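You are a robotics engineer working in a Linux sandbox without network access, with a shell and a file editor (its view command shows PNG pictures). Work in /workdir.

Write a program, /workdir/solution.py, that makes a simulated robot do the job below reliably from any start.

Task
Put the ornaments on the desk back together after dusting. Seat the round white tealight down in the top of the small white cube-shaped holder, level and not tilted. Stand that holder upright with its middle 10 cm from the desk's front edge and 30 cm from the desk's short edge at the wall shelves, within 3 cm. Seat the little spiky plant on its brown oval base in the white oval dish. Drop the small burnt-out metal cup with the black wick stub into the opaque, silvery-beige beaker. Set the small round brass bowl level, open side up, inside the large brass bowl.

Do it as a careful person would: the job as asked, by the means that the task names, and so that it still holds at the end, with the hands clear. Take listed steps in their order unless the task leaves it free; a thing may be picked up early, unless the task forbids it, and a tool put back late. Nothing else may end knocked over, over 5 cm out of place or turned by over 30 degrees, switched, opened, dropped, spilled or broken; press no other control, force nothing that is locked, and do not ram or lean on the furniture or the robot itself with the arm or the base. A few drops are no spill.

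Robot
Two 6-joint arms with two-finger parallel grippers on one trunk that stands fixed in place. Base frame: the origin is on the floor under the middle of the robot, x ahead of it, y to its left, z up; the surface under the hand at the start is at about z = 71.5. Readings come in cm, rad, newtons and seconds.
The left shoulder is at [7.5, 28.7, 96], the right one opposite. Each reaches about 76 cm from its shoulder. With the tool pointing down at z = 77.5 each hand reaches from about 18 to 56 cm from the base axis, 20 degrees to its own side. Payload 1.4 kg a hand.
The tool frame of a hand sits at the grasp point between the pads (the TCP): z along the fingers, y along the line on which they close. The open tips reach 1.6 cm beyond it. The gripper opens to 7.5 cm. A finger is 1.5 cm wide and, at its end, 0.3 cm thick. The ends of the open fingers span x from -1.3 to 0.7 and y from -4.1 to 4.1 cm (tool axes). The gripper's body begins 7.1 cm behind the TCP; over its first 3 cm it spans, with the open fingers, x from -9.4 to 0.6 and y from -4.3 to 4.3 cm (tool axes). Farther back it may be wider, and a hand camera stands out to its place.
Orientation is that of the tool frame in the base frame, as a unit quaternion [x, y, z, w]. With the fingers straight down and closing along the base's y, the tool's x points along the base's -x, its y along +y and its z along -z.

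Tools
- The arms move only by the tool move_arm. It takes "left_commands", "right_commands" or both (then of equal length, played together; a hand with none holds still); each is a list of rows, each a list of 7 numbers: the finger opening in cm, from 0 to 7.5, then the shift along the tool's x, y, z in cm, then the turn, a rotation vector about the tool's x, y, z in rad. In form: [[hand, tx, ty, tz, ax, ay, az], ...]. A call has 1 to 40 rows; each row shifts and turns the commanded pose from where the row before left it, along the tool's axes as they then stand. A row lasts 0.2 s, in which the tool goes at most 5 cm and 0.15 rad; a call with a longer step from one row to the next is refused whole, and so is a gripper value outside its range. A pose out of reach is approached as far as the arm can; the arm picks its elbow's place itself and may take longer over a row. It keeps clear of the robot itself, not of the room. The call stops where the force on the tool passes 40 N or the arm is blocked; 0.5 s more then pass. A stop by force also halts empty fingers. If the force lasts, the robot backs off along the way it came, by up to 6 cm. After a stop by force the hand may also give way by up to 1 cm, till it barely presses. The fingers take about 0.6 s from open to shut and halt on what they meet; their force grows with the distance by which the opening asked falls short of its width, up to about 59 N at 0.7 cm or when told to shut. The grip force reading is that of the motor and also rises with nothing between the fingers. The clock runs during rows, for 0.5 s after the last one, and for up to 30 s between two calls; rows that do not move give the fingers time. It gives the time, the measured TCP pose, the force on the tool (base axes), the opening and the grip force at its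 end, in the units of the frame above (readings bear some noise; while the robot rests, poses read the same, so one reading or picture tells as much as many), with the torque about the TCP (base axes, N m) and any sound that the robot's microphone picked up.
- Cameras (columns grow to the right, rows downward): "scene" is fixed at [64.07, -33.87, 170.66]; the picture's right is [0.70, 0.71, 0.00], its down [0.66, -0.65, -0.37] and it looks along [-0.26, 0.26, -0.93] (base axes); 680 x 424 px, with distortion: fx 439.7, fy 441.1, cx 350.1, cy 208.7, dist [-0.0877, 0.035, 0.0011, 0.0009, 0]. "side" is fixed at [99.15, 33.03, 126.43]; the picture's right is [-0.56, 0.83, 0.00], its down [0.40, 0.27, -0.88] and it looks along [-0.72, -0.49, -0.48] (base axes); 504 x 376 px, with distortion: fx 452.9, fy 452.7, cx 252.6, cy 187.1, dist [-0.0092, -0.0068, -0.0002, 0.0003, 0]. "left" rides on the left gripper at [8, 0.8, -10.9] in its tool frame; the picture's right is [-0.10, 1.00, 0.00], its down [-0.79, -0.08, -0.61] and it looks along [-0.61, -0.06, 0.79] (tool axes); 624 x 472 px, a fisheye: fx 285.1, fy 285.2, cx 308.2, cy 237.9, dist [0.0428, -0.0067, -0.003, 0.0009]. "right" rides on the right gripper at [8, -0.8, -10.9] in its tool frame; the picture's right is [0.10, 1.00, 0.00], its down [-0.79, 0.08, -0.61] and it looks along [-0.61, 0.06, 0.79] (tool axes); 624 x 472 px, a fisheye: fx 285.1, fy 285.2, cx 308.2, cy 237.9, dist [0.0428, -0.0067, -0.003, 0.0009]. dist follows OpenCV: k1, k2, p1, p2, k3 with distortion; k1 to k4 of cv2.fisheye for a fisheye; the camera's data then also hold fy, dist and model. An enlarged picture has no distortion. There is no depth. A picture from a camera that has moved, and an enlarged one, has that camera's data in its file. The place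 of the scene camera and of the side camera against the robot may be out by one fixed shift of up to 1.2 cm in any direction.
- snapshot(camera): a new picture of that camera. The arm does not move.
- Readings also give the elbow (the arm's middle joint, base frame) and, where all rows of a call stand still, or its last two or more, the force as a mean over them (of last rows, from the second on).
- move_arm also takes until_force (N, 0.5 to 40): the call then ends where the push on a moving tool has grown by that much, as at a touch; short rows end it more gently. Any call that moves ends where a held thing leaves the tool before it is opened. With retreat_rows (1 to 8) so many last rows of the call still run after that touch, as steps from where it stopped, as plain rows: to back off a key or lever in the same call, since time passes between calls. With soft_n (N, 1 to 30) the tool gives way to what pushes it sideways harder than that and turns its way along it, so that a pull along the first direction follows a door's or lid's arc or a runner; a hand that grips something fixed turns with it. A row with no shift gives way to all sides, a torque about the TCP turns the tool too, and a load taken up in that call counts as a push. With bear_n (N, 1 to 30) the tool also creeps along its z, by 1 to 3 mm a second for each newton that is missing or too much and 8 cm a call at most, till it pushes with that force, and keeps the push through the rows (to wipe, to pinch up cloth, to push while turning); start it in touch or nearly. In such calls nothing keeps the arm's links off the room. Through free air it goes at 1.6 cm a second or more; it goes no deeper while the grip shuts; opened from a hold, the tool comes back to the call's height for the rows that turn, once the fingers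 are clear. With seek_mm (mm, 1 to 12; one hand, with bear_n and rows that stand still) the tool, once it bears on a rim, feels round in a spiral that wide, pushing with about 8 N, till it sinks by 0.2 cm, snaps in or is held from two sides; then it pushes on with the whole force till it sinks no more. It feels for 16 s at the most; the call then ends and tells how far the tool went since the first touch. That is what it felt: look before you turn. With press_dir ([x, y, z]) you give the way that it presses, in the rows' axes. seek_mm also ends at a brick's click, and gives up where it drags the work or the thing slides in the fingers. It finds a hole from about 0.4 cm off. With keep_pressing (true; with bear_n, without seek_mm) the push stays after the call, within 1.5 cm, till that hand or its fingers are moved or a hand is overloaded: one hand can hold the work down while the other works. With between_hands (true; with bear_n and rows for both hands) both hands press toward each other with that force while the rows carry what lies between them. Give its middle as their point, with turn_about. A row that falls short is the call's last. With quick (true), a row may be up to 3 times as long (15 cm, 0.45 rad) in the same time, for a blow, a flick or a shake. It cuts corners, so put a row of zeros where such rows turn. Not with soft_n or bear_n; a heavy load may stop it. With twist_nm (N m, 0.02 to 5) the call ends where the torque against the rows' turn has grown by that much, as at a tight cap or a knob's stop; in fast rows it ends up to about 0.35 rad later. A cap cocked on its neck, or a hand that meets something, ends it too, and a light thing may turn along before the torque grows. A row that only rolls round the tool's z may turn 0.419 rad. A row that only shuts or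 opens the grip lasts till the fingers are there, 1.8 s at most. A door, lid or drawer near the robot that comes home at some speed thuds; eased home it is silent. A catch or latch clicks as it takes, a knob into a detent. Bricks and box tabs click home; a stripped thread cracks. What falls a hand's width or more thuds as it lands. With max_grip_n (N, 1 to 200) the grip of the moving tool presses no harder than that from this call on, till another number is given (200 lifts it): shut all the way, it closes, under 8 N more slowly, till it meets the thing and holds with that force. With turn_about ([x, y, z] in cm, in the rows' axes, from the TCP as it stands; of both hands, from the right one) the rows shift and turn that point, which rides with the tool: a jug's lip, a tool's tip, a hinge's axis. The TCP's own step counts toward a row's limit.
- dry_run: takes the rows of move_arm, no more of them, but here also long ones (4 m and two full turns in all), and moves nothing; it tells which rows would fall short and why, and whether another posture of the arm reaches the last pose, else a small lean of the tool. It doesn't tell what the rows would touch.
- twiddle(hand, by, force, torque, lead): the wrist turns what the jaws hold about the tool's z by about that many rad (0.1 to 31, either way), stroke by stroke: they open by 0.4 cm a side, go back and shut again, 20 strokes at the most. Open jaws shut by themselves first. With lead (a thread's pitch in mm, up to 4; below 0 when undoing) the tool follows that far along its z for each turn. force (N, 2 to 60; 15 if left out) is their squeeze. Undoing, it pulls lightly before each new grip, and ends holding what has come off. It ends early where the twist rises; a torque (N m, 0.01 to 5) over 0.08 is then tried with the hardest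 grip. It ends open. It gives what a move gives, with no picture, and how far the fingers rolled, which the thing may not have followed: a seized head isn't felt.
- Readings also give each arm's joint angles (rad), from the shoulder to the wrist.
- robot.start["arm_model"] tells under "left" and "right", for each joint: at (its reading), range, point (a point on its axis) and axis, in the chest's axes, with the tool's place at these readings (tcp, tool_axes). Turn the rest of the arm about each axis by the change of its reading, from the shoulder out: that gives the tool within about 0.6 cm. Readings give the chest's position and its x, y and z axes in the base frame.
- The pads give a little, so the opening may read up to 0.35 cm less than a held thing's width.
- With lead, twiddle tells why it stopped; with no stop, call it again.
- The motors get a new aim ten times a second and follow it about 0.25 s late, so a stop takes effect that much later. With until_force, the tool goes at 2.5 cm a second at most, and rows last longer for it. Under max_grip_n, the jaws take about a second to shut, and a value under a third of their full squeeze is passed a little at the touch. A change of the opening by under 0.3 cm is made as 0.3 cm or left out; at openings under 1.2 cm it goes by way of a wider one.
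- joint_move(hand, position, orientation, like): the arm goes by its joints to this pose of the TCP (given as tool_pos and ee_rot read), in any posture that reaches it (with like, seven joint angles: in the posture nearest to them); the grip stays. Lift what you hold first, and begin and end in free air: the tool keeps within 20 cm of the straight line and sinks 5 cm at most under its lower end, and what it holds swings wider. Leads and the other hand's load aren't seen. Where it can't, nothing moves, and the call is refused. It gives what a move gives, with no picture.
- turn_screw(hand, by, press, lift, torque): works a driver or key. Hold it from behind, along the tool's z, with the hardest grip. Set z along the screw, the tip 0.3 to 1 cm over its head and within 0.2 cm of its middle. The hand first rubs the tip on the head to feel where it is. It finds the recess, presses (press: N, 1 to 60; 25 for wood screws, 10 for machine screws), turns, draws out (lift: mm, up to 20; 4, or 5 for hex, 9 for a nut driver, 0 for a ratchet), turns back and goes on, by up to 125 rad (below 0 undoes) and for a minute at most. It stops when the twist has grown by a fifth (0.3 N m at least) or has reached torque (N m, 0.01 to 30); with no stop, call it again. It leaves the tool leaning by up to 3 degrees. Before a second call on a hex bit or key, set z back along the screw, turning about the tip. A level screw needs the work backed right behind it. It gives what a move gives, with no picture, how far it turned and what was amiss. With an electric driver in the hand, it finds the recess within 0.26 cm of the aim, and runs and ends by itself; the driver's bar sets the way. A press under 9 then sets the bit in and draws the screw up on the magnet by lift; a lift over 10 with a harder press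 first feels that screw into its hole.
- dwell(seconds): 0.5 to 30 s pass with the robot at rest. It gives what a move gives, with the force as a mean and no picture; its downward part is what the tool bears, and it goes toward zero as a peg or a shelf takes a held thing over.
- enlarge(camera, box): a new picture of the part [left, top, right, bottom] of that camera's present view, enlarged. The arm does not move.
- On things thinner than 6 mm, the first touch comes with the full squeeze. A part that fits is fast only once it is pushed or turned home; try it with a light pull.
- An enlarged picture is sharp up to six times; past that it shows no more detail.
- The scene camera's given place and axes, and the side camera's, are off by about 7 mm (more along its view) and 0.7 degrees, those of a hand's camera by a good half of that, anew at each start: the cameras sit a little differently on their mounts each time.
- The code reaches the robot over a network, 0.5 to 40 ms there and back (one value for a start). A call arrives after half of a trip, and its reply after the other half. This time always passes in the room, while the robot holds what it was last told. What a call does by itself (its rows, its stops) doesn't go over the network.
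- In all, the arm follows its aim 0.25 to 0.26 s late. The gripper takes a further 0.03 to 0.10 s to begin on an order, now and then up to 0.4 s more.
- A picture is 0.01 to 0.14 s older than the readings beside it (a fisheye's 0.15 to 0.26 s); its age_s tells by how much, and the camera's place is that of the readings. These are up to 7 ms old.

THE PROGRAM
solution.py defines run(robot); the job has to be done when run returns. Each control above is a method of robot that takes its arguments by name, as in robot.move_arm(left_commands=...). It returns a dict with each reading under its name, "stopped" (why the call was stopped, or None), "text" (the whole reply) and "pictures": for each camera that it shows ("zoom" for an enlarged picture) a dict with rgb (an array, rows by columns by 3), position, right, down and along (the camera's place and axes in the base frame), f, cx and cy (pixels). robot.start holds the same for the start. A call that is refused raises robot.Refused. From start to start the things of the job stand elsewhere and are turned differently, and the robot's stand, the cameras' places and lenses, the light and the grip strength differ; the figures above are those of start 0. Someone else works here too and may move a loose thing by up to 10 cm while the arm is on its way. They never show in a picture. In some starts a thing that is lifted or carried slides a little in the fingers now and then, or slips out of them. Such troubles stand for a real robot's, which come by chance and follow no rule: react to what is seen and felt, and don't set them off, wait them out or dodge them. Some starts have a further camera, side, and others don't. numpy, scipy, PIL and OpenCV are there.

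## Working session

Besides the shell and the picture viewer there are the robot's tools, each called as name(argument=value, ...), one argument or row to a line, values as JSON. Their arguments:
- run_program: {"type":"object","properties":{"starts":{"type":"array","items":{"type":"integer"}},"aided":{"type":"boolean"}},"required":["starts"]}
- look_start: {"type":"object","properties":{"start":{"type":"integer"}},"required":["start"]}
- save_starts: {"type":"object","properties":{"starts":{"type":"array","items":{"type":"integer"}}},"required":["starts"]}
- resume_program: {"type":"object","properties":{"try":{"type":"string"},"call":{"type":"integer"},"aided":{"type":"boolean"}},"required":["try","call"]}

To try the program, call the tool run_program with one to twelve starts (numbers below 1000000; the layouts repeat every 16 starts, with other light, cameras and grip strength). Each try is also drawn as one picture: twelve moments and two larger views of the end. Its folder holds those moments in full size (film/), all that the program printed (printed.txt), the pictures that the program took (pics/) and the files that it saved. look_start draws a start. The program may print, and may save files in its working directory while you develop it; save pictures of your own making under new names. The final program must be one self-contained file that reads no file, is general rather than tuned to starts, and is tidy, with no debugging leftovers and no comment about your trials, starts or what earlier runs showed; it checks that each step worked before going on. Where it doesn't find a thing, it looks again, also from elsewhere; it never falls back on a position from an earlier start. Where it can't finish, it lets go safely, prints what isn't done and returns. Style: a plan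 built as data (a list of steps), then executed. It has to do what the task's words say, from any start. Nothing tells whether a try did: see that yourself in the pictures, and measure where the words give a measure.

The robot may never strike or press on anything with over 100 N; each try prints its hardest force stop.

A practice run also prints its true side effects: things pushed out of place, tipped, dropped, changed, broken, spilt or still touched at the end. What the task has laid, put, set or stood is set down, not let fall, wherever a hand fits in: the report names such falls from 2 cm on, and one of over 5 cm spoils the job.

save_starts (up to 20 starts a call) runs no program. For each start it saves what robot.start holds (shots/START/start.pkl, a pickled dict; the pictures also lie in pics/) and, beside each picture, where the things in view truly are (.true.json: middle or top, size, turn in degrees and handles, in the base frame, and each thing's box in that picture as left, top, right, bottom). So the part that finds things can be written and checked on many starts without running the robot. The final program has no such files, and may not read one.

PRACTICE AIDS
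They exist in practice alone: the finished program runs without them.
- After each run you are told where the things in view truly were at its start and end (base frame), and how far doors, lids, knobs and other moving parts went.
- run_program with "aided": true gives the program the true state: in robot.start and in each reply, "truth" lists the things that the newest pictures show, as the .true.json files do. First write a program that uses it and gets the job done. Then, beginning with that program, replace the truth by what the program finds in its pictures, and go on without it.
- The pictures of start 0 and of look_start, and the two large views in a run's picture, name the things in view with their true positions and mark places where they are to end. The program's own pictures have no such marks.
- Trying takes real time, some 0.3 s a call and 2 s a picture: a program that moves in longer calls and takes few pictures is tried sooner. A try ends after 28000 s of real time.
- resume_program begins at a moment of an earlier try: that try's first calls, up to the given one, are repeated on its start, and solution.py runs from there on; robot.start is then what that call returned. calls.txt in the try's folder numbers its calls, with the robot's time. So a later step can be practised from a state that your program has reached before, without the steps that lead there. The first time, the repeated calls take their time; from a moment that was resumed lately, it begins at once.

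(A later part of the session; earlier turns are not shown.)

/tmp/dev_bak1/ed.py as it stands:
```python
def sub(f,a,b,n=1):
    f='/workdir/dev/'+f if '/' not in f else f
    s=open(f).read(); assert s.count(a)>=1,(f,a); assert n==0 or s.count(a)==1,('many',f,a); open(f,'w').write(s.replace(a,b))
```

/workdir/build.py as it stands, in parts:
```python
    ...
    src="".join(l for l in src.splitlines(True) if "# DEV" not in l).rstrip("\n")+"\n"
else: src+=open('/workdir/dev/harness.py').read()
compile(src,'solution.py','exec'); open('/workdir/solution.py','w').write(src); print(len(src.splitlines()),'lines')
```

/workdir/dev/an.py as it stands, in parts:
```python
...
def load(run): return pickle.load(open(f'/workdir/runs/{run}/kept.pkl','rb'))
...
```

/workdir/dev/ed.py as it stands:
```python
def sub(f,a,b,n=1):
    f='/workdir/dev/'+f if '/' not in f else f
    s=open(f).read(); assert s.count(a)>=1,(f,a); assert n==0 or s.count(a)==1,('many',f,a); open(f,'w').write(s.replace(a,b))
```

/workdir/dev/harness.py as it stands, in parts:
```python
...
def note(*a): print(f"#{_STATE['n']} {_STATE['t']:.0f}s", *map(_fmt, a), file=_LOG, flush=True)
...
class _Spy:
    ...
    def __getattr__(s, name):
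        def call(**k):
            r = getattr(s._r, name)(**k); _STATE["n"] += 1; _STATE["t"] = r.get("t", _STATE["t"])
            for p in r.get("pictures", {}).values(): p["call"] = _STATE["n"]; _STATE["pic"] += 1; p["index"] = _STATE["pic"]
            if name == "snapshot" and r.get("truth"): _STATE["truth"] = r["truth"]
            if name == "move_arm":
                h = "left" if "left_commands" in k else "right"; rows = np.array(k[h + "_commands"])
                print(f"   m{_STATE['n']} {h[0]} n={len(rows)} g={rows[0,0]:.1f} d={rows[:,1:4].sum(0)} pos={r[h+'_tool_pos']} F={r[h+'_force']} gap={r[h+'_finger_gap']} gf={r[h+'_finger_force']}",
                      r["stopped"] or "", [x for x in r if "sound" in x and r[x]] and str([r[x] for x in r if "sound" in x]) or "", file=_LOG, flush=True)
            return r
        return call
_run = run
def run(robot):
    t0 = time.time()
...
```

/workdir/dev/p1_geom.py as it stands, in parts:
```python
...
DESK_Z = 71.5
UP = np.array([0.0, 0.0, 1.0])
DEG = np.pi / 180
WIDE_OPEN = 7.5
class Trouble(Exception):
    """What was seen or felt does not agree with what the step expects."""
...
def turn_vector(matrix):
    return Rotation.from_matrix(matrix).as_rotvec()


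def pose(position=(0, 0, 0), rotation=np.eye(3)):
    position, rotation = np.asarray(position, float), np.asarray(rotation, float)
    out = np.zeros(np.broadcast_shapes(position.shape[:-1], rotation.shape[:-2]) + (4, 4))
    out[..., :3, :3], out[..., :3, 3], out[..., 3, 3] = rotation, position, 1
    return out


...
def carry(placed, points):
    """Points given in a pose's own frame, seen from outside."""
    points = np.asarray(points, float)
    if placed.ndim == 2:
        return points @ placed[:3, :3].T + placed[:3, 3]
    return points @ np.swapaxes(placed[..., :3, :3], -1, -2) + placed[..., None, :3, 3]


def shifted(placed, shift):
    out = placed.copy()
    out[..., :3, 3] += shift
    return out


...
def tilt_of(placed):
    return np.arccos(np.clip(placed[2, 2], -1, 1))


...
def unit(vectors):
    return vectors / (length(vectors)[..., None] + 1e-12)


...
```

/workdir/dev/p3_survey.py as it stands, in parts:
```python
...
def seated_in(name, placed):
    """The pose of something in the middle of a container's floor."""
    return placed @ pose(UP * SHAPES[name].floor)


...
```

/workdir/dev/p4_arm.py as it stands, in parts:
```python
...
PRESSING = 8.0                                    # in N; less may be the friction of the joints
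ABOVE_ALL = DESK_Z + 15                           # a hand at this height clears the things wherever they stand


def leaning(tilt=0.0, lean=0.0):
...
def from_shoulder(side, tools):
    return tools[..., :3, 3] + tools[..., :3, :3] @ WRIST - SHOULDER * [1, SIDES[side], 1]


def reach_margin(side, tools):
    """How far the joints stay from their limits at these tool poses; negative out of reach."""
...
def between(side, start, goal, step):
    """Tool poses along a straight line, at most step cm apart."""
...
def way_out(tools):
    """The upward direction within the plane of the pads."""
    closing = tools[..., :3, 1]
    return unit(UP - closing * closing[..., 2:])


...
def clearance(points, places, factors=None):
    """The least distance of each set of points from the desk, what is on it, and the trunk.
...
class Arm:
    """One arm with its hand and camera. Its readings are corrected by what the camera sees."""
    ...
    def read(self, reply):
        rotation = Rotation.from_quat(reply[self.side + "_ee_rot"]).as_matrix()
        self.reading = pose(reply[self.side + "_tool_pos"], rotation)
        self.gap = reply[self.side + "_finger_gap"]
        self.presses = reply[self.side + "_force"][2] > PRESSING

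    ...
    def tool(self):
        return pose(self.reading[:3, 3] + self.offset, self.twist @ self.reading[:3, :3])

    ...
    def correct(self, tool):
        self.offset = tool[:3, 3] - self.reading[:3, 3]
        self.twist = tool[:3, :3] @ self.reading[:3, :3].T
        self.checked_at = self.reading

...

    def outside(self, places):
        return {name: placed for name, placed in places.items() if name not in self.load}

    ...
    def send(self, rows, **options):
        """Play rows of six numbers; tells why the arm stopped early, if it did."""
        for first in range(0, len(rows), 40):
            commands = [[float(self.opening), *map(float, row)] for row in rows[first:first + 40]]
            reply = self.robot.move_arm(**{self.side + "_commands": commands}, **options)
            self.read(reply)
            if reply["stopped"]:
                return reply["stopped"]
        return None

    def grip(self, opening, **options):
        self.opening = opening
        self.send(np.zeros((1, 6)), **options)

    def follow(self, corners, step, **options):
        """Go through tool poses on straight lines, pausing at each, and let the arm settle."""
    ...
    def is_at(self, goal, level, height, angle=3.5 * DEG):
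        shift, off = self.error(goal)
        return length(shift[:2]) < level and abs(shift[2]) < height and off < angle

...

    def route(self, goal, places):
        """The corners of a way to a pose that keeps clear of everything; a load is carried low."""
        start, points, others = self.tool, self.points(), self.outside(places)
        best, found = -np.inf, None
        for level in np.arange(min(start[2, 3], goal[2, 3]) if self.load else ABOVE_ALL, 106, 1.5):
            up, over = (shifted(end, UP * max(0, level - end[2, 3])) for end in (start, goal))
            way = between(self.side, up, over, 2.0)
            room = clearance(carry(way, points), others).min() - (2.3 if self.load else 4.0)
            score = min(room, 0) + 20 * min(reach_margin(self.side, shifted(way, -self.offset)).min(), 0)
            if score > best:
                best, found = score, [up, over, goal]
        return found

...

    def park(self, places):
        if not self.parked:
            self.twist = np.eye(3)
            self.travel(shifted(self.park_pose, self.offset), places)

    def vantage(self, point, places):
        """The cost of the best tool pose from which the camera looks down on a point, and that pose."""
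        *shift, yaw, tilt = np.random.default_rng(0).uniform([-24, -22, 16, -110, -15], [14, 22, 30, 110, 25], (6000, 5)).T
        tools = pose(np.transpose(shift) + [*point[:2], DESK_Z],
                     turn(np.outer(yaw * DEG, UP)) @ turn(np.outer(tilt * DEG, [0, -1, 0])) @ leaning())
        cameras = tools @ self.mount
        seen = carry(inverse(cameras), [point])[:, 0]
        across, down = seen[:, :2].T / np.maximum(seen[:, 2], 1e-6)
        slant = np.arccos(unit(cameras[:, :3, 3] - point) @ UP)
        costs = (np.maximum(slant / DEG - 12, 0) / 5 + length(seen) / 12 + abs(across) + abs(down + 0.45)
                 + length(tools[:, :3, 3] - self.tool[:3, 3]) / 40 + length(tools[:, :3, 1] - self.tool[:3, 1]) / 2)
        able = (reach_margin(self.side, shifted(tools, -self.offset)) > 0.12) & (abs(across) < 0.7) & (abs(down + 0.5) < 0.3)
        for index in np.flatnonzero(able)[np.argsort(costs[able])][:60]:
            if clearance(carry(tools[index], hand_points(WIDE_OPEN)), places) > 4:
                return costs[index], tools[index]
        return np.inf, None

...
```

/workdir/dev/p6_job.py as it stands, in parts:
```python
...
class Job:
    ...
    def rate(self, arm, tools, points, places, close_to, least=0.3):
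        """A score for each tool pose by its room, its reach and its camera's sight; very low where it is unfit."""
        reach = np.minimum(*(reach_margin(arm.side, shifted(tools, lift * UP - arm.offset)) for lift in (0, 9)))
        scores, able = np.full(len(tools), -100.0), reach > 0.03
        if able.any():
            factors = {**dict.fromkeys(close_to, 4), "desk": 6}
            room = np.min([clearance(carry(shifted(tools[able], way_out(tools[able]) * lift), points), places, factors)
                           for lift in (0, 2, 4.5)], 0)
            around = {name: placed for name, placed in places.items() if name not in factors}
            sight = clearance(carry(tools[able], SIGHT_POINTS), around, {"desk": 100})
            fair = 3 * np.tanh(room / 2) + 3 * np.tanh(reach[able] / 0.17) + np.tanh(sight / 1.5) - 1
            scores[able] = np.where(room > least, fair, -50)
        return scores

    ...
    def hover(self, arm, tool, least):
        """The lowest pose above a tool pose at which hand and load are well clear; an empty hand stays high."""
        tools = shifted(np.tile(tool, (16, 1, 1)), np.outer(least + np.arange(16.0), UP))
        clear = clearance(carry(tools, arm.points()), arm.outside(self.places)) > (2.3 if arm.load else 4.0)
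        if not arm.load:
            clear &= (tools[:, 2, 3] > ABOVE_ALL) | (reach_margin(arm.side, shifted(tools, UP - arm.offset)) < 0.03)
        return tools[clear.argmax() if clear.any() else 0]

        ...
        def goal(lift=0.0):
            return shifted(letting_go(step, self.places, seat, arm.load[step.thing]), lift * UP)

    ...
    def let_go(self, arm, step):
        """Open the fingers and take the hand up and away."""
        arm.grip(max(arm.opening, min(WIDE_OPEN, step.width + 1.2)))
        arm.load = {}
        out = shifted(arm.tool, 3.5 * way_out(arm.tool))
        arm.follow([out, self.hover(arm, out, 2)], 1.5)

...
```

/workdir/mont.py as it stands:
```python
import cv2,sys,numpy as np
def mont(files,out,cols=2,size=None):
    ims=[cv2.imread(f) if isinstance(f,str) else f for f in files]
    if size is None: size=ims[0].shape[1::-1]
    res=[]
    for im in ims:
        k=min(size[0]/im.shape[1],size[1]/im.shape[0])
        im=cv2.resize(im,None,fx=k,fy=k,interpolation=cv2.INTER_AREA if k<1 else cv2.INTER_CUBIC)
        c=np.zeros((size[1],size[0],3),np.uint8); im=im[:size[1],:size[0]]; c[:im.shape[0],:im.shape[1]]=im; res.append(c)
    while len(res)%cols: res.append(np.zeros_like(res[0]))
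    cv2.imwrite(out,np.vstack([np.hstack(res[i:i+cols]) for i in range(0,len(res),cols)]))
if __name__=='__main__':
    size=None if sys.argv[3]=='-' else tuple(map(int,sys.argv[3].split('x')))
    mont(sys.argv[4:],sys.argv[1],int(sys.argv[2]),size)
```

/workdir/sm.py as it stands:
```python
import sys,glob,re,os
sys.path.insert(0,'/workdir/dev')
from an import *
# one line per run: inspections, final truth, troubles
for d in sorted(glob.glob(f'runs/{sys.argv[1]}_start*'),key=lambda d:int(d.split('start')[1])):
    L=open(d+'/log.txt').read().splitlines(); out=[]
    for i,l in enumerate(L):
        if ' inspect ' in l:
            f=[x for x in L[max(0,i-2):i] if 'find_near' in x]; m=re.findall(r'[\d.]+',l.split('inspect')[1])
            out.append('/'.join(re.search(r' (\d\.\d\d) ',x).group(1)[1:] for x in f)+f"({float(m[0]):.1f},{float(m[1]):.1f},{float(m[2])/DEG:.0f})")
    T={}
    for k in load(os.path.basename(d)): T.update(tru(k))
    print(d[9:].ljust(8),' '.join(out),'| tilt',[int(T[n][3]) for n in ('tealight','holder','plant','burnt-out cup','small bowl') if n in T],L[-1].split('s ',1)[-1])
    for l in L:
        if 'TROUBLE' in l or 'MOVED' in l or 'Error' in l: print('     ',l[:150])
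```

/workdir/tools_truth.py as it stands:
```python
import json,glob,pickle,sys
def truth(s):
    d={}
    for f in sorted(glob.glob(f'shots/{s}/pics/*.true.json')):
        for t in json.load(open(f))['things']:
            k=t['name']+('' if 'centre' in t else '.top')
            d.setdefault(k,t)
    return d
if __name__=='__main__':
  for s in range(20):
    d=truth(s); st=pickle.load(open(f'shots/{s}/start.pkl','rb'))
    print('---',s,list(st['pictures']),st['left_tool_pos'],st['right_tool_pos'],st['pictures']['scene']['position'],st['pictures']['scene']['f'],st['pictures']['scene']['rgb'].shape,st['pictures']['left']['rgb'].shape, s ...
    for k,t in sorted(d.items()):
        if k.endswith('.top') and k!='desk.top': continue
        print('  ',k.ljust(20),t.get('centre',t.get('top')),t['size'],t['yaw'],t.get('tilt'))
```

```bash
cd /workdir; cat > dev/an8.py <<'E'
import sys,glob,re
for b in sys.argv[1:]:
  for d in sorted(glob.glob(f'runs/{b}_start*')):
    T={0:0}
    for l in open(d+'/calls.txt'):
        m=re.match(r'(\d+) ([\d.]+) s',l)
        if m: T[int(m[1])]=float(m[2])
    for l in open(d+'/log.txt'):
        m=re.match(r'\s+m(\d+) (\w) n=(\d+) .*gf=\S+(.*)',l)
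        if m:
            i,n=int(m[1]),int(m[3])
            if i in T and T[i]-T[i-1]<n*0.2+0.25 and n>1 and not m[4].strip(): print(d[5:],round(T[i]-T[i-1],1),l.strip()[:150])
E
python dev/an8.py 009 010 013 014 | head -40; ls runs/014_start56 | head -20
```

```text
009_start1 2.0 m171 l n=35 g=7.5 d=[ 3.48  2.94 -3.32] pos=[54.44, 22.46, 91.31] F=[-14.2, 4.5, -3.7] gap=7.51 gf=0.2
009_start15 3.4 m192 r n=26 g=7.5 d=[ 1.95 -4.7  -6.22] pos=[51.49, -6.82, 91.33] F=[0.8, 0.7, -0.5] gap=7.5 gf=0.0
009_start16 4.5 m178 r n=38 g=7.5 d=[ 0.27 -0.49 -0.97] pos=[49.22, -10.04, 88.01] F=[-13.6, -6.6, -3.7] gap=7.51 gf=0.2
009_start16 4.2 m181 r n=21 g=7.5 d=[ 19.34 -42.61 -15.03] pos=[23.07, -44.19, 102.34] F=[0.1, 0.0, -0.9] gap=7.51 gf=0.2
009_start18 1.8 m92 l n=21 g=7.5 d=[  4.52  42.88 -13.14] pos=[39.52, 11.58, 95.7] F=[-3.2, 1.8, -2.1] gap=7.47 gf=0.1
009_start18 3.2 m182 r n=27 g=7.5 d=[ 2.34 -4.81 -7.06] pos=[50.75, -5.76, 90.62] F=[-2.2, -2.0, 0.0] gap=7.49 gf=0.1
009_start8 2.1 m173 r n=29 g=7.5 d=[  0.65  -7.9  -10.84] pos=[53.22, -2.45, 88.43] F=[4.3, 2.2, -0.4] gap=7.5 gf=0.0
010_start20 3.8 m239 r n=38 g=7.5 d=[-3.81 -4.81 -6.16] pos=[51.82, -18.01, 90.32] F=[-1.8, -1.5, 0.8] gap=7.49 gf=0.1
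010_start27 3.3 m183 r n=26 g=7.5 d=[-0.26 -1.04 -1.32] pos=[49.23, -5.72, 86.82] F=[2.5, 1.8, -1.2] gap=7.47 gf=0.1
010_start27 1.0 m187 r n=9 g=7.5 d=[-0.92  0.13 -5.42] pos=[49.12, -5.77, 87.69] F=[-0.2, -0.3, -1.1] gap=7.47 gf=0.0
010_start28 1.3 m251 r n=9 g=7.5 d=[ 0.87 -0.06 -5.43] pos=[53.09, -25.16, 96.75] F=[-11.1, -3.6, -4.7] gap=7.46 gf=0.1
010_start33 2.2 m140 l n=39 g=7.5 d=[ 2.97  1.38 -5.2 ] pos=[53.87, 22.35, 91.54] F=[-2.5, 0.2, -2.0] gap=7.5 gf=0.1
010_start37 3.8 m296 r n=40 g=7.5 d=[ 0.37 -0.36 -1.1 ] pos=[45.44, -0.9, 87.5] F=[-8.4, -7.0, -4.1] gap=7.48 gf=0.1
010_start37 4.5 m300 r n=24 g=7.5 d=[ 25.71 -39.6  -15.68] pos=[22.7, -41.59, 102.79] F=[-0.3, 0.9, -2.8] gap=7.48 gf=0.1
010_start37 0.8 m309 r n=9 g=7.5 d=[ 0.09 -0.19 -5.49] pos=[22.67, -41.56, 102.87] F=[-0.5, 0.2, -2.4] gap=7.48 gf=0.1
013_start22 1.2 m54 l n=31 g=7.5 d=[ 21.41  37.93 -11.74] pos=[29.12, -6.63, 96.2] F=[-2.5, 4.9, -1.9] gap=7.5 gf=0.1
013_start37 3.7 m201 r n=40 g=7.5 d=[ 0.43 -0.32 -1.5 ] pos=[45.72, -0.63, 87.68] F=[-0.2, 1.9, -1.2] gap=7.46 gf=0.0
013_start37 4.4 m205 r n=27 g=7.5 d=[ 25.86 -39.47 -15.67] pos=[22.9, -41.28, 102.81] F=[-0.4, 1.6, -2.8] gap=7.46 gf=0.1
013_start40 2.7 m212 r n=32 g=7.5 d=[ -0.36  -7.52 -10.87] pos=[52.43, -3.45, 88.87] F=[5.3, 2.6, -0.7] gap=7.5 gf=0.0
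014_start35 2.8 m204 r n=28 g=7.5 d=[-0.78 -0.57 -1.27] pos=[49.09, -3.23, 88.67] F=[-3.0, -1.6, 1.5] gap=7.48 gf=0.0
014_start47 3.8 m217 r n=28 g=7.5 d=[ 2.28 -4.8  -6.19] pos=[51.0, -7.22, 90.1] F=[3.8, 2.5, -1.3] gap=7.49 gf=0.1
014_start49 2.2 m146 l n=40 g=7.5 d=[ 3.09  1.42 -5.  ] pos=[53.38, 22.24, 91.61] F=[-11.1, 4.0, -2.8] gap=7.51 gf=0.1
014_start54 2.8 m137 r n=25 g=7.5 d=[28.41 -7.8  -6.76] pos=[35.65, -47.74, 97.82] F=[4.5, -1.7, 0.2] gap=7.5 gf=0.0
014_start54 2.4 m212 r n=25 g=7.5 d=[28.84 -8.05 -6.96] pos=[40.54, -46.39, 96.39] F=[9.0, -2.2, 1.6] gap=7.5 gf=0.1
014_start54 0.7 m219 r n=9 g=7.5 d=[ 0.71 -0.18 -5.45] pos=[40.5, -46.38, 96.39] F=[2.0, 0.3, -2.0] gap=7.5 gf=0.1
014_start54 3.0 m220 r n=20 g=7.5 d=[ 18.53 -11.5   -3.79] pos=[23.2, -50.51, 101.48] F=[2.9, -1.2, 1.4] gap=7.5 gf=0.1
014_start56 2.8 m181 r n=32 g=7.5 d=[ -0.65  -7.55 -11.43] pos=[52.33, -3.37, 89.64] F=[2.8, 0.8, -1.6] gap=7.5 gf=0.0
014_start56 0.7 m185 r n=9 g=7.5 d=[-2.4   0.07 -4.95] pos=[52.93, -2.99, 91.5] F=[-2.9, -1.3, 0.7] gap=7.5 gf=0.0
014_start56 0.7 m197 l n=23 g=7.5 d=[-31.92  42.23  -7.91] pos=[49.55, 8.67, 95.6] F=[-2.0, 1.0, -1.0] gap=7.5 gf=0.1
calls.txt
film
film.png
kept.pkl
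log.txt
pics
printed.txt
solution.py
```

```bash
cd /workdir; cp solution.py /tmp/sol_dev.py; cat > solution.py <<'E'
import numpy as np
from scipy.spatial.transform import Rotation as R
def run(robot):
    r=robot.start
    rot=R.from_quat(r['right_ee_rot']).as_matrix(); up=rot.T@[0,0,1.0]
    for n in (10,6):
        rows=[[7.5,*map(float,up*1.5),0,0,0]]*n+[[7.5,0,0,0,0,0,0]]*3
        print(robot.dry_run(right_commands=rows)['text'][:900])
        t=r['t']; r=robot.move_arm(right_commands=rows)
        print(r['t']-t, r['stopped'], [k for k in r]); print(r['text'][:1500])
    r=robot.dwell(seconds=1.0); print(r['right_tool_pos'])
    rows=[[7.5,*map(float,-up*1.0),0,0,0]]*2+[[7.5,0,0,0,0,0,0]]*3
    t=r['t']; r=robot.move_arm(right_commands=rows); print(r['t']-t,r['text'][:600])
E
```

```text
(no output)
```

resume_program(
  try="014_start56",
  call=178,
  aided=true,
)

```text
start 56: the program ran to its end; ended at 300 s after 6 calls; force stops 0; side effects: none; picture: runs/015_start56/film.png
truly, at the start (base frame, cm): tealight middle [56.2, 16.5, 72.3], turned -69.0 degrees; tealight holder top [43.9, 3.5, 75.3], turned -22.0 degrees; tealight holder middle [43.9, 3.5, 74.5], turned -22.0 degrees; desk top [76.5, -30.0, 71.5], turned -90.0 degrees; air plant middle [38.9, 29.3, 77.2], turned -1.0 degrees; white dish top [51.7, 31.5, 72.1], turned -95.0 degrees; spent tealight middle [38.3, -7.7, 72.3], turned -14.0 degrees; candle glass middle [55.4, -0.3, 76.2], turned 33.0 degrees; small metal bowl middle [40.1, -24.3, 74.2], turned -87.0 degrees; metal bowl top [61.4, -19.2, 71.9], turned -174.0 degrees; oval dish middle [51.7, 31.5, 74.3], turned -95.0 degrees
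truly, at the end (base frame, cm): tealight middle [43.9, 15.5, 76.1], turned 21.0 degrees; tealight holder top [44.0, 15.3, 75.3], turned 150.0 degrees; tealight holder middle [44.0, 15.3, 74.5], turned 150.0 degrees; desk top [76.5, -30.0, 71.5], turned -90.0 degrees; air plant middle [51.7, 31.7, 77.8], turned -86.0 degrees; white dish top [51.7, 31.5, 72.1], turned -95.0 degrees; spent tealight middle [55.3, -0.3, 73.1], turned 49.0 degrees; candle glass middle [55.3, -0.1, 76.2], turned 36.0 degrees; small metal bowl middle [40.1, -24.3, 74.2], turned -87.0 degrees; metal bowl top [61.4, -19.2, 71.9], turned -174.0 degrees; massage ball middle [71.0, 4.0, 75.2], turned -90.0 degrees; large metal bowl middle [61.4, -19.2, 75.2], turned -174.0 degrees; massage ball middle [71.0, 12.0, 75.2], turned -90.0 degrees; ball tray middle [71.0, 8.0, 73.0], turned -90.0 degrees; resistance tube grip middle [79.8, 14.6, 72.8], turned -90.0 degrees; hourglass middle [78.5, -25.5, 77.7], turned -90.0 degrees
truly, parts that move: timer dial turns from 0 (shut) to 270 (open) degrees: 0 at the start, 0 to 0 on the way, 0 at the end
9.28, 114.41]
right joints allow a turn about the tool's z of: [2.094, -1.92]
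chest position: [-0.01, 0.02, 96.0]
chest axes: [[1.0, 0.0, 0.0], [0.0, 1.0, 0.0], [0.0, 0.0, 1.0]]
right hand would fall short: row 4, 5, 6 (row 4: the arm can't take that pose from this posture; short by 0.4 cm and 0.0 rad; no clear posture reaches the last pose from here; it does with the tool turned by [0.227, -0.07, 0.122] rad about the base axes)
1.3000000000000114 None ['stopped', 'text', 't', 'left_tool_pos', 'left_ee_rot', 'left_force', 'left_wrist_torque', 'left_finger_gap', 'left_finger_force', 'left_joint angles', 'left_elbow', 'right_tool_pos', 'right_ee_rot', 'right_force', 'right_wrist_torque', 'right_finger_gap', 'right_finger_force', 'right_joint angles', 'right_elbow', 'right hand out of reach, approached as far as the arm can', "right joints allow a turn about the tool's z of", 'chest position', 'chest axes', 'truth', 'pictures']
t: 297.0
left_tool_pos: [17.84, 51.84, 102.0]
left_ee_rot: [-0.502, 0.865, 0.007, 0.002]
left_force: [-0.5, 0.4, -0.3]
left_wrist_torque: [0.05, 0.03, -0.04]
left_finger_gap: 7.5
left_finger_force: 0.1
left_joint angles: [-1.065, 0.077, 0.0, 1.583, 1.47, 1.581, -0.014]
left_elbow: [8.01, 33.51, 122.31]
right_tool_pos: [55.03, -1.22, 102.77]
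right_ee_rot: [-0.282, 0.9, 0.079, 0.323]
right_force: [-3.2, -2.4, 0.4]
right_wrist_torque: [0.0, -0.11, 0.0]
right_finger_gap: 7.5
right_finger_force: 0.1
right_joint angles: [0.534, 0.97, 0.0, 0.284, 1.208, 1.566, -0.072]
right_elbow: [26.51, -17.9, 110.9]
right hand out of reach, approached as far as the arm can: row 4 (row 4: the arm can't take that pose from this posture; short by 0.5 cm and 0.0 rad)
right joints allow a turn about the tool's z of: [0.524, -0.349]
chest position: [-0.01, 0.02, 96.0]
chest axes: [[1.0, 0.0, 0.0], [0.0, 1.0, 0.0], [0.0, 0.0, 1.0]]
[55.04, -1.24, 102.31]
1.6000000000000227 t: 300.1
left_tool_pos: [17.85, 51.84, 102.0]
left_ee_rot: [-0.502, 0.865, 0.007, 0.002]
left_force: [-0.6, -0.7, 0.6]
left_mean force: [0.1, -0.23, -0.36]
left_wrist_torque: [0.04, 0.02, -0.04]
left_finger_gap: 7.5
left_finger_force: 0.1
left_joint angles: [-1.065, 0.077, 0.0, 1.583, 1.47, 1.581, -0.014]
left_elbow: [8.01, 33.51, 122.31]
right_tool_pos: [55.08, -1.2, 98.98]
right_ee_rot: [-0.284, 0.906, 0.075, 0.306]
right_force: [6.1, 3.0, 2.3]
right_mean force: [7.37, 4.06, 2.21]
right_wrist_torque: [-0.03, 0.0, 0.01]
right_finger_gap: 7.5
right_finger_force: 0.0
right_joint angles: [0.534,
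```

```bash
cd /workdir; cp /tmp/sol_dev.py solution.py; cat dev/common.py | head -30; cat > dev/t22.py <<'E'
import sys
sys.path.insert(0,'/workdir/dev')
from an import *
def mk(a):
    arm=Arm.__new__(Arm); arm.side=a['side']; arm.gap=7.5; arm.mount=a['mount']; arm.reading=a['reading'].copy(); arm.load={}; arm.correct(a['tool']); return arm
for spec in sys.argv[1:]:
    run,n,mode=spec.split(':'); K=load(run); k=[k for k in K if k['n']<=int(n) and k['arm']][-1]
    arm=mk(k['arm']); P=k['places']
    if mode=='park':
        arm.twist=np.eye(3); goal=shifted(arm.park_pose,arm.offset)
    else:
        arm.reading=shifted(arm.reading,3.5*UP); goal=arm.vantage(seated_in(mode,P[mode])[:3,3],P)[1]
    c=arm.route(goal,P); here=arm.tool
    print(spec,'start',here[:3,3],'tilt',180-tilt_of(here)/DEG,'goal',goal[:3,3],180-tilt_of(goal)/DEG,'twist',turn_vector(arm.twist)/DEG)
    for x in c:
        w=between(arm.side,here,x,3.5); here=x
        raw=pose(w[:,:3,3]-arm.offset,arm.twist.T@w[:,:3,:3])
        print('  ',x[:3,3],np.round(reach_margin(arm.side,shifted(w,-arm.offset)),2),'| raw min',reach_margin(arm.side,raw).min().round(2))
E
python dev/t22.py 014_start56:178:beaker 014_start56:196:park 013_start22:53:park 014_start49:145:dish 014_start35:203:beaker 009_start18:91:park; sed -n 303,312p runs/014_start56/log.txt | cut -c1-170; grep -B3 -A3 "m54 " runs/013_start22/log.txt | cut -c1-170
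```

```text
import sys,pickle,glob,json,os,time
sys.path[:0]=['/workdir','/workdir/dev']
from mont import mont
from tools_truth import truth as _truth
for f in sorted(glob.glob('/workdir/dev/p[0-9]_*.py')): exec(compile(open(f).read(),f,'exec'))
np.set_printoptions(precision=2,suppress=True,linewidth=200)
NAMES={'tealight':'tealight','spent tealight':'burnt-out cup','tealight holder':'holder','air plant':'plant','oval dish':'dish','candle glass':'beaker','small metal bowl':'small bowl','large metal bowl':'large bowl'}
def true_places(s):
    l=s%16; d={}
    for k in (l,l+16):
        if os.path.exists(f'/workdir/shots/{k}'): d={**_truth(k),**d}
    P={NAMES[k]:standing(*t['centre'][:2],71.5,t['yaw']*DEG) for k,t in d.items() if k in NAMES}
    if 'large bowl' not in P: P['large bowl']=standing(*d['metal bowl.top']['top'][:2],71.5)
    if 'dish' not in P: P['dish']=standing(*d['white dish.top']['top'][:2],71.5,d['white dish.top']['yaw']*DEG)
    c=d['desk.top']['top'] if 'desk.top' in d else [66.5,-35]
    P['desk']=standing(c[0]-42.5,c[1]+75,71.5)
    return P
def draw(view,places,picture=None,k=1,names=None):
    picture=picture or view.pictures[0]; v=View([picture],view.camera)
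    im=picture.rgb[...,::-1].copy(); im[picture.free==0]=im[picture.free==0]*.7+[50,0,0]
    im=cv2.resize(im,None,fx=k,fy=k,interpolation=cv2.INTER_CUBIC)
    for n in names or places:
        for l in v.lines(n,places):
            _,px,nr,_=v.trace(l,places[n]); o,w=l.edges.across(px,nr,2); s=(w*np.exp(-(o/2.2)**4)).max(1)
            for u,g in zip(px,s): cv2.circle(im,tuple(int(t) for t in ((u+.5)*k-.5).round()),1,(0,200,0) if g>.4 else (0,0,255),-1)
    return im

def truth_places(tr):
    return {NAMES[t['name']]:standing(*t['centre'][:2],71.5,t['yaw']*DEG) for t in tr or [] if t['name'] in NAMES and 'centre' in t}
def note(*a): pass
014_start56:178:beaker start [55.32 -2.84 86.34] tilt 40.09547076483213 goal [48.37 -9.77 96.54] 11.126075901749374 twist [ 2.5  -0.78 -2.91]
   [55.32 -2.84 88.  ] [0.4] | raw min 0.35
   [48.37 -9.77 96.54] [ 0.36  0.31  0.26  0.21  0.15  0.1   0.04 -0.01 -0.06 -0.1  -0.14 -0.16 -0.19 -0.2  -0.21 -0.21 -0.2  -0.21 -0.23 -0.24 -0.24 -0.09 -0.    0.08  0.15] | raw min -0.27
   [48.37 -9.77 96.54] [0.15] | raw min 0.05
014_start56:196:park start [50.5   7.09 92.72] tilt 4.769687070833243 goal [ 18.84  50.47 102.12] 0.0 twist [0. 0. 0.]
   [50.5   7.09 97.  ] [ 0.06 -0.07] | raw min -0.07
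   [ 18.84  50.47 102.12] [0.05 0.11 0.14 0.16 0.17 0.17 0.16 0.15 0.14 0.12 0.11 0.1  0.09 0.08 0.07 0.05] | raw min 0.05
   [ 18.84  50.47 102.12] [0.05] | raw min 0.05
013_start22:53:park start [29.1  -5.01 90.96] tilt 2.9566260282170447 goal [ 17.97  53.65 101.78] 0.0 twist [0. 0. 0.]
   [29.1  -5.01 97.  ] [ 0.09 -0.08] | raw min -0.08
   [ 17.97  53.65 101.78] [0.03 0.1  0.14 0.18 0.2  0.21 0.21 0.21 0.2  0.19 0.17 0.15 0.13 0.11 0.1  0.09 0.09 0.08 0.08 0.08 0.08 0.07 0.05] | raw min 0.03
   [ 17.97  53.65 101.78] [0.05] | raw min 0.05
014_start49:145:dish start [53.87 24.21 79.99] tilt 9.418772285293443 goal [50.6  30.25 91.86] 1.4959818401542293 twist [ 0.13  2.83 -3.13]
   [53.87 24.21 89.5 ] [0.27 0.23 0.16] | raw min 0.2
   [50.6  30.25 91.86] [ 0.11  0.06  0.01 -0.05 -0.2  -0.21 -0.22 -0.23 -0.23 -0.23 -0.24 -0.26 -0.26 -0.27 -0.27 -0.26 -0.25 -0.24 -0.23 -0.23 -0.23 -0.23 -0.22 -0.22 -0.15 -0.06 -0.    0.04  0.08  0.11  0.14] | raw min -0.21
   [50.6  30.25 91.86] [0.14] | raw min 0.25
014_start35:203:beaker start [47.88 -3.57 86.42] tilt 24.23479718995702 goal [47.92 -4.72 87.98] 12.841344829858201 twist [ 0.41 -0.53  2.88]
   [47.88 -3.57 88.  ] [0.32] | raw min 0.3
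   [47.92 -4.72 88.  ] [ 0.27  0.22  0.17  0.11  0.07  0.02 -0.02 -0.06 -0.09 -0.11 -0.13 -0.14 -0.14 -0.13 -0.12 -0.12 -0.09 -0.03  0.02  0.08  0.14] | raw min -0.15
   [47.92 -4.72 87.98] [0.14] | raw min 0.15
009_start18:91:park start [39.85 13.95 88.85] tilt 4.141729063358383 goal [ 18.38  54.33 102.49] 0.0 twist [0. 0. 0.]
   [39.85 13.95 88.85] [0.3] | raw min 0.3
   [ 18.38  54.33 102.49] [0.34 0.37 0.38 0.38 0.36 0.33 0.3  0.27 0.23 0.2  0.16 0.13 0.09 0.05] | raw min 0.05
   [ 18.38  54.33 102.49] [0.05] | raw min 0.05
   m192 l n=1 g=7.5 d=[0. 0. 0.] pos=[17.86, 51.85, 102.03] F=[0.6, -0.5, -0.3] gap=7.5 gf=0.1  
   m193 l n=23 g=7.5 d=[ 30.95 -42.98  10.99] pos=[49.66, 8.62, 92.6] F=[-4.5, 0.9, -1.2] gap=7.5 gf=0.0  
#194 319s locate [0.75 0.75 0.75 0.75] {desk:0.87 dish:0.81 beake:0.70 holde:0.71}
#194 319s drift [ 0.84 -1.53  0.12] [ 1.12  0.32 -0.56] tool [50.5   7.09 92.72]
#195 319s drift [ 0.84 -1.53  0.12] [ 1.12  0.32 -0.56] tool [50.5   7.09 92.72]
#195 319s find_near burnt-out cup 0.95 [56.   -2.16 72.23] yaw 60 tilt 0.4
   m196 l n=6 g=7.5 d=[ 0.35 -0.07 -4.27] pos=[49.6, 8.65, 95.97] F=[2.7, -0.8, 1.3] gap=7.5 gf=0.1  
   m197 l n=23 g=7.5 d=[-31.92  42.23  -7.91] pos=[49.55, 8.67, 95.6] F=[-2.0, 1.0, -1.0] gap=7.5 gf=0.1  
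#202 322s survey large bowl 0.89 [ 62.01 -21.2   71.5 ] yaw 0 tilt 0.0
#202 322s survey small bowl 0.93 [ 40.62 -26.13  71.5 ] yaw -0 tilt 0.0
#53 74s drift [-0.03  1.65 -0.22] [ 1.01 -0.14 -2.93] tool [29.1  -5.01 90.96]
#53 74s find_near tealight 0.94 [28.63 -0.43 75.48] yaw 62 tilt 1.2
#53 74s inspect [0.21 0.18 0.02]
   m54 l n=31 g=7.5 d=[ 21.41  37.93 -11.74] pos=[29.12, -6.63, 96.2] F=[-2.5, 4.9, -1.9] gap=7.5 gf=0.1  
#61 76s survey large bowl 0.89 [ 52.85 -22.51  71.5 ] yaw 0 tilt 0.0
#61 76s survey small bowl 0.85 [ 30.29 -28.47  71.5 ] yaw 0 tilt 0.0
#61 76s survey dish 0.70 [43.72 29.76 71.5 ] yaw 86 tilt 0.0
```

```bash
cd /workdir/dev; cat > /tmp/e1.py <<'E'
import sys; sys.path.insert(0,'/workdir/dev')
from ed import sub
sub('p4_arm.py','''    def outside(self, places):''','''    def margin(self, tools):
        """The reach margin at tool poses of the map."""
        return reach_margin(self.side, pose(tools[..., :3, 3] - self.offset, self.twist.T @ tools[..., :3, :3]))

    def outside(self, places):''')
sub('p4_arm.py','''            if reply["stopped"]:
                return reply["stopped"]
        return None
''','''            if reply["stopped"]:
                return reply["stopped"]
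            if OUT_OF_REACH in reply["text"]:
                self.read(self.robot.dwell(seconds=0.6))
                return OUT_OF_REACH
        return None
''')
sub('p4_arm.py','''ABOVE_ALL = DESK_Z + 15                           # a hand at this height clears the things wherever they stand
''','''ABOVE_ALL = DESK_Z + 15                           # a hand at this height clears the things wherever they stand
OUT_OF_REACH = "out of reach"
''')
old=open('p4_arm.py').read(); a=old.index('    def route('); b=old.index('    def park(')
new='''    def route(self, goal, places, reserve):
        """The corners of a way to a pose that keeps clear of everything and in reach; a load is carried low."""
        start, points, others = self.tool, self.points(), self.outside(places)
        lowest = min(start[2, 3], goal[2, 3]) if self.load else ABOVE_ALL
        best, found = -np.inf, None
        for inward, lift in product((0, 5, 10), np.arange(0, 20, 1.5)):
            detour = 0.1 * (inward + lift)
            if best > -detour:
                continue
            up, over = (shifted(end, UP * max(0, lowest + lift - end[2, 3])) for end in (start, goal))
            way = between(self.side, up, over, 2.0)
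            middle = way[len(way) // 2]
            corners = [up, over, goal]
            if inward:
                corners.insert(1, shifted(middle, -inward * unit(from_shoulder(self.side, middle) * [1, 1, 0])))
            legs = [between(self.side, a, b, 2.0) for a, b in zip([start] + corners, corners)]
            room = clearance(carry(np.vstack(legs[1:-1]), points), others).min() - (2.3 if self.load else 4.0)
            lack = np.minimum(self.margin(np.vstack(legs)) - reserve, 0)
            score = min(room, 0) + 20 * (lack.min() + lack.mean()) - detour
            if score > best:
                best, found = score, corners
        return found

    def travel(self, goal, places):
        for reserve in (0.03, 0.1, 0.2):
            corners = self.route(goal, places, reserve)
            stopped = self.follow(corners[:1], 1.8) if corners[0][2, 3] > self.tool[2, 3] + 2 else None
            stopped = stopped or self.follow(corners, 1.8 if self.load else 3.5)
            if not stopped or (stopped == OUT_OF_REACH and self.is_at(goal, 2.5, 2.5, 8 * DEG)):
                return
            if stopped != OUT_OF_REACH:
                break
        raise Trouble(f"the {self.side} arm stopped on its way ({stopped})")

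'''
open('p4_arm.py','w').write(old[:a]+new+old[b:])
sub('p4_arm.py','(reach_margin(self.side, shifted(tools, -self.offset)) > 0.12)','(self.margin(tools) > 0.12)')
sub('p6_job.py','''np.minimum(*(reach_margin(arm.side, shifted(tools, lift * UP - arm.offset)) for lift in (0, 9)))''','''np.minimum(arm.margin(tools), arm.margin(shifted(tools, 9 * UP)))''')
sub('p6_job.py','''(reach_margin(arm.side, shifted(tools, UP - arm.offset)) < 0.03)''','''(arm.margin(shifted(tools, UP)) < 0.03)''')
sub('p6_job.py','''        arm.grip(max(arm.opening, min(WIDE_OPEN, step.width + 1.2)))
        arm.load = {}
''','''        opening, arm.load = max(arm.opening, min(WIDE_OPEN, step.width + 1.2)), {}
        for _ in range(5):
            arm.grip(opening)
            if arm.gap > opening - 0.25:
                break
            arm.grip(max(arm.gap - 0.35, 0))      # fingers that spread within a container would lift it
            arm.follow([shifted(arm.tool, 0.6 * way_out(arm.tool))], 1.0)
''')
sub('harness.py','''                      r["stopped"] or "",''','''                      r["stopped"] or "", "REACH " + str([v for x, v in r.items() if "out of reach" in x]) + str(r[h + "_joint angles"]) if "out of reach" in r["text"] else "",''')
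E
python /tmp/e1.py; cd ..; sed -i 's/c=arm.route(goal,P)/c=arm.route(goal,P,0.03)/' dev/t22.py; python dev/t22.py 014_start56:178:beaker 014_start56:196:park 013_start22:53:park 014_start49:145:dish 014_start35:203:beaker 009_start18:91:park; cat dev/t11.py; sed -i "s/if 'TROUBLE' in l or/if 'TROUBLE' in l or 'REACH' in l or 'left the tool' in l or/; s/l\[:150\]/l[:260]/" sm.py
```

```text
014_start56:178:beaker start [55.32 -2.84 86.34] tilt 40.09547076483213 goal [47.11 -4.38 94.08] 14.86786243372373 twist [ 2.5  -0.78 -2.91]
   [55.32 -2.84 88.  ] [0.4] | raw min 0.35
   [42.35 -8.57 91.16] [0.4  0.4  0.39 0.38 0.36 0.35 0.34 0.33 0.32 0.33 0.34 0.35 0.38] | raw min 0.28
   [47.11 -4.38 94.08] [0.31 0.26 0.21 0.18 0.15 0.13 0.12 0.12 0.13 0.15 0.17 0.15] | raw min 0.02
   [47.11 -4.38 94.08] [0.15] | raw min 0.13
014_start56:196:park start [50.5   7.09 92.72] tilt 4.769687070833243 goal [ 18.84  50.47 102.12] 0.0 twist [0. 0. 0.]
   [50.5   7.09 92.72] [0.13] | raw min 0.13
   [ 18.84  50.47 102.12] [0.22 0.26 0.28 0.29 0.29 0.28 0.26 0.24 0.21 0.19 0.16 0.14 0.12 0.1  0.08 0.05] | raw min 0.05
   [ 18.84  50.47 102.12] [0.05] | raw min 0.05
013_start22:53:park start [29.1  -5.01 90.96] tilt 2.9566260282170447 goal [ 17.97  53.65 101.78] 0.0 twist [0. 0. 0.]
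   [29.1  -5.01 90.96] [0.18] | raw min 0.18
   [ 17.97  53.65 101.78] [0.28 0.32 0.35 0.37 0.38 0.38 0.38 0.37 0.35 0.32 0.29 0.26 0.23 0.21 0.18 0.16 0.15 0.13 0.12 0.11 0.1  0.08 0.05] | raw min 0.05
   [ 17.97  53.65 101.78] [0.05] | raw min 0.05
014_start49:145:dish start [53.87 24.21 79.99] tilt 9.418772285293443 goal [53.62 28.33 91.48] 5.665032509684551 twist [ 0.13  2.83 -3.13]
   [53.87 24.21 89.5 ] [0.27 0.23 0.16] | raw min 0.2
   [43.77 27.15 90.55] [ 0.14  0.11  0.09  0.08  0.06  0.03  0.01 -0.01 -0.02 -0.02 -0.02 -0.01  0.    0.02  0.04  0.07  0.1 ] | raw min 0.06
   [53.62 28.33 91.48] [0.08 0.06 0.04 0.03 0.02 0.02 0.02 0.02 0.03 0.04 0.05 0.06 0.07 0.07 0.08] | raw min 0.13
   [53.62 28.33 91.48] [0.08] | raw min 0.17
014_start35:203:beaker start [47.88 -3.57 86.42] tilt 24.23479718995702 goal [47.92 -4.72 87.98] 12.841344829858201 twist [ 0.41 -0.53  2.88]
   [47.88 -3.57 88.  ] [0.32] | raw min 0.3
   [43.52 -6.58 88.  ] [0.3  0.27 0.25 0.23 0.21 0.19 0.18 0.17 0.17 0.17 0.19] | raw min 0.15
   [47.92 -4.72 88.  ] [0.15 0.11 0.09 0.07 0.06 0.06 0.07 0.08 0.11 0.14] | raw min 0.06
   [47.92 -4.72 87.98] [0.14] | raw min 0.15
009_start18:91:park start [39.85 13.95 88.85] tilt 4.141729063358383 goal [ 18.38  54.33 102.49] 0.0 twist [0. 0. 0.]
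   [39.85 13.95 88.85] [0.3] | raw min 0.3
   [ 18.38  54.33 102.49] [0.34 0.37 0.38 0.38 0.36 0.33 0.3  0.27 0.23 0.2  0.16 0.13 0.09 0.05] | raw min 0.05
   [ 18.38  54.33 102.49] [0.05] | raw min 0.05
from common import *
class R: pass
for s in range(16):
    r=R(); r.start=pickle.load(open(f'shots/{s}/start.pkl','rb')); job=Job(r); job.map.places=true_places(s); out=[]; t=time.time()
    for step in PLAN:
        c=job.choose_grip(step); seat=np.eye(4)
        if c:
            arm,i,g=c; tool=job.places[step.thing]@g; sc=job.rate_seats(arm,step,inverse(g)); seat=seats(step)[sc.argmax()]; t2=letting_go(step,job.places,seat,inverse(g))
            tk=job.rate(arm,tool[None],hand_points(step.opening),{n:p for n,p in job.places.items() if CONTAINERS.get(n)!=step.thing},[step.thing])[0]
            o=f"{arm.side[0]}{i} {tk:.1f}/{sc.max():.1f}"+('*' if length(seat[:2,3])>0 else '')
        else: o='NONE'
        job.map.put(step.thing,anchor(step,job.places)@seat)
        if step.target!='desk': job.map.contents[step.thing]=inverse(job.places[step.target])@job.places[step.thing]
        p=anchor(step,job.places)[:3,3]; cost,tool,arm=min(((*a.vantage(p,job.places),a) for a in job.arms),key=lambda w:w[0])
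        out.append(o+f" v{np.arccos(unit((tool@arm.mount)[:3,3]-p)[2])/DEG:.0f}")
    print(s,' | '.join(o.ljust(16) for o in out),round(time.time()-t,1))
```

```bash
cd /workdir; grep -l "left the tool" runs/*/log.txt; grep -h -B3 "left the tool" runs/*/log.txt | grep "^   m" | cut -c1-190; cat build.py; cat > /tmp/e2.py <<'E'
import sys; sys.path.insert(0,'/workdir/dev')
from ed import sub
sub('harness.py','''_run = run
''','''SLIPS = []
_send = Arm.send; _RNG = np.random.default_rng()
def _send2(self, rows, **options):
    name = next(iter(self.load), None)
    if name in SLIPS and len(rows) > 7 and not options and self.opening == 0 and _RNG.random() < (0.25 if len(rows) < 11 else 1):
        SLIPS.remove(name); k = int(_RNG.integers(3, min(len(rows), 38) - 3)); gap = min(self.gap + 0.7, 7.5)
        commands = [[0.0 if i < k else float(gap), *map(float, row)] for i, row in enumerate(rows[:k + 3])]
        self.read(self.robot.move_arm(**{self.side + "_commands": commands})); _send(self, np.zeros((4, 6)))
        note("INJECT", name, k, len(rows), self.tool[:3, 3]); return "the held thing left the tool"
    return _send(self, rows, **options)
Arm.send = _send2
_run = run
''')
E
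python /tmp/e2.py; sed -i "s/if 'TROUBLE' in l or/if 'TROUBLE' in l or 'INJECT' in l or/" sm.py; python build.py; sed -i 's/^SLIPS = \[\]/SLIPS = ["tealight","holder","plant","burnt-out cup","small bowl"]/' solution.py; grep -n "^SLIPS" solution.py
```

```text
runs/008_start5/log.txt
runs/010_start35/log.txt
runs/013_start35/log.txt
   m33 l n=18 g=0.0 d=[-11.19 -14.44  -4.53] pos=[39.64, 4.64, 83.37] F=[-1.1, 0.8, 0.0] gap=1.99 gf=0.1 stopped in row 11 (left hand): the held thing left the tool; the commanded pose is no
   m171 r n=26 g=0.0 d=[ -8.66 -14.23   5.32] pos=[33.26, -16.36, 85.12] F=[-1.1, -2.1, -0.8] gap=0.0 gf=44.4 stopped in row 5 (right hand): the held thing left the tool; the commanded pose 
   m193 r n=27 g=0.0 d=[-12.5    9.08   3.46] pos=[34.15, -28.58, 86.08] F=[-1.3, 0.1, -2.9] gap=0.0 gf=36.0 stopped in row 6 (right hand): the held thing left the tool; the commanded pose i
   m200 r n=24 g=0.0 d=[ -9.74 -16.87  -1.12] pos=[33.04, -16.37, 87.99] F=[0.4, 0.6, -0.1] gap=0.0 gf=44.5 stopped in row 7 (right hand): the held thing left the tool; the commanded pose is
import glob,sys
src="\n\n".join(open(f).read().rstrip("\n")+"\n" for f in sorted(glob.glob('/workdir/dev/p[0-9]_*.py')))
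if sys.argv[1:]==['final']:
    src="".join(l for l in src.splitlines(True) if "# DEV" not in l).rstrip("\n")+"\n"
else: src+=open('/workdir/dev/harness.py').read()
compile(src,'solution.py','exec'); open('/workdir/solution.py','w').write(src); print(len(src.splitlines()),'lines')
1730 lines
1713:SLIPS = ["tealight","holder","plant","burnt-out cup","small bowl"]
```

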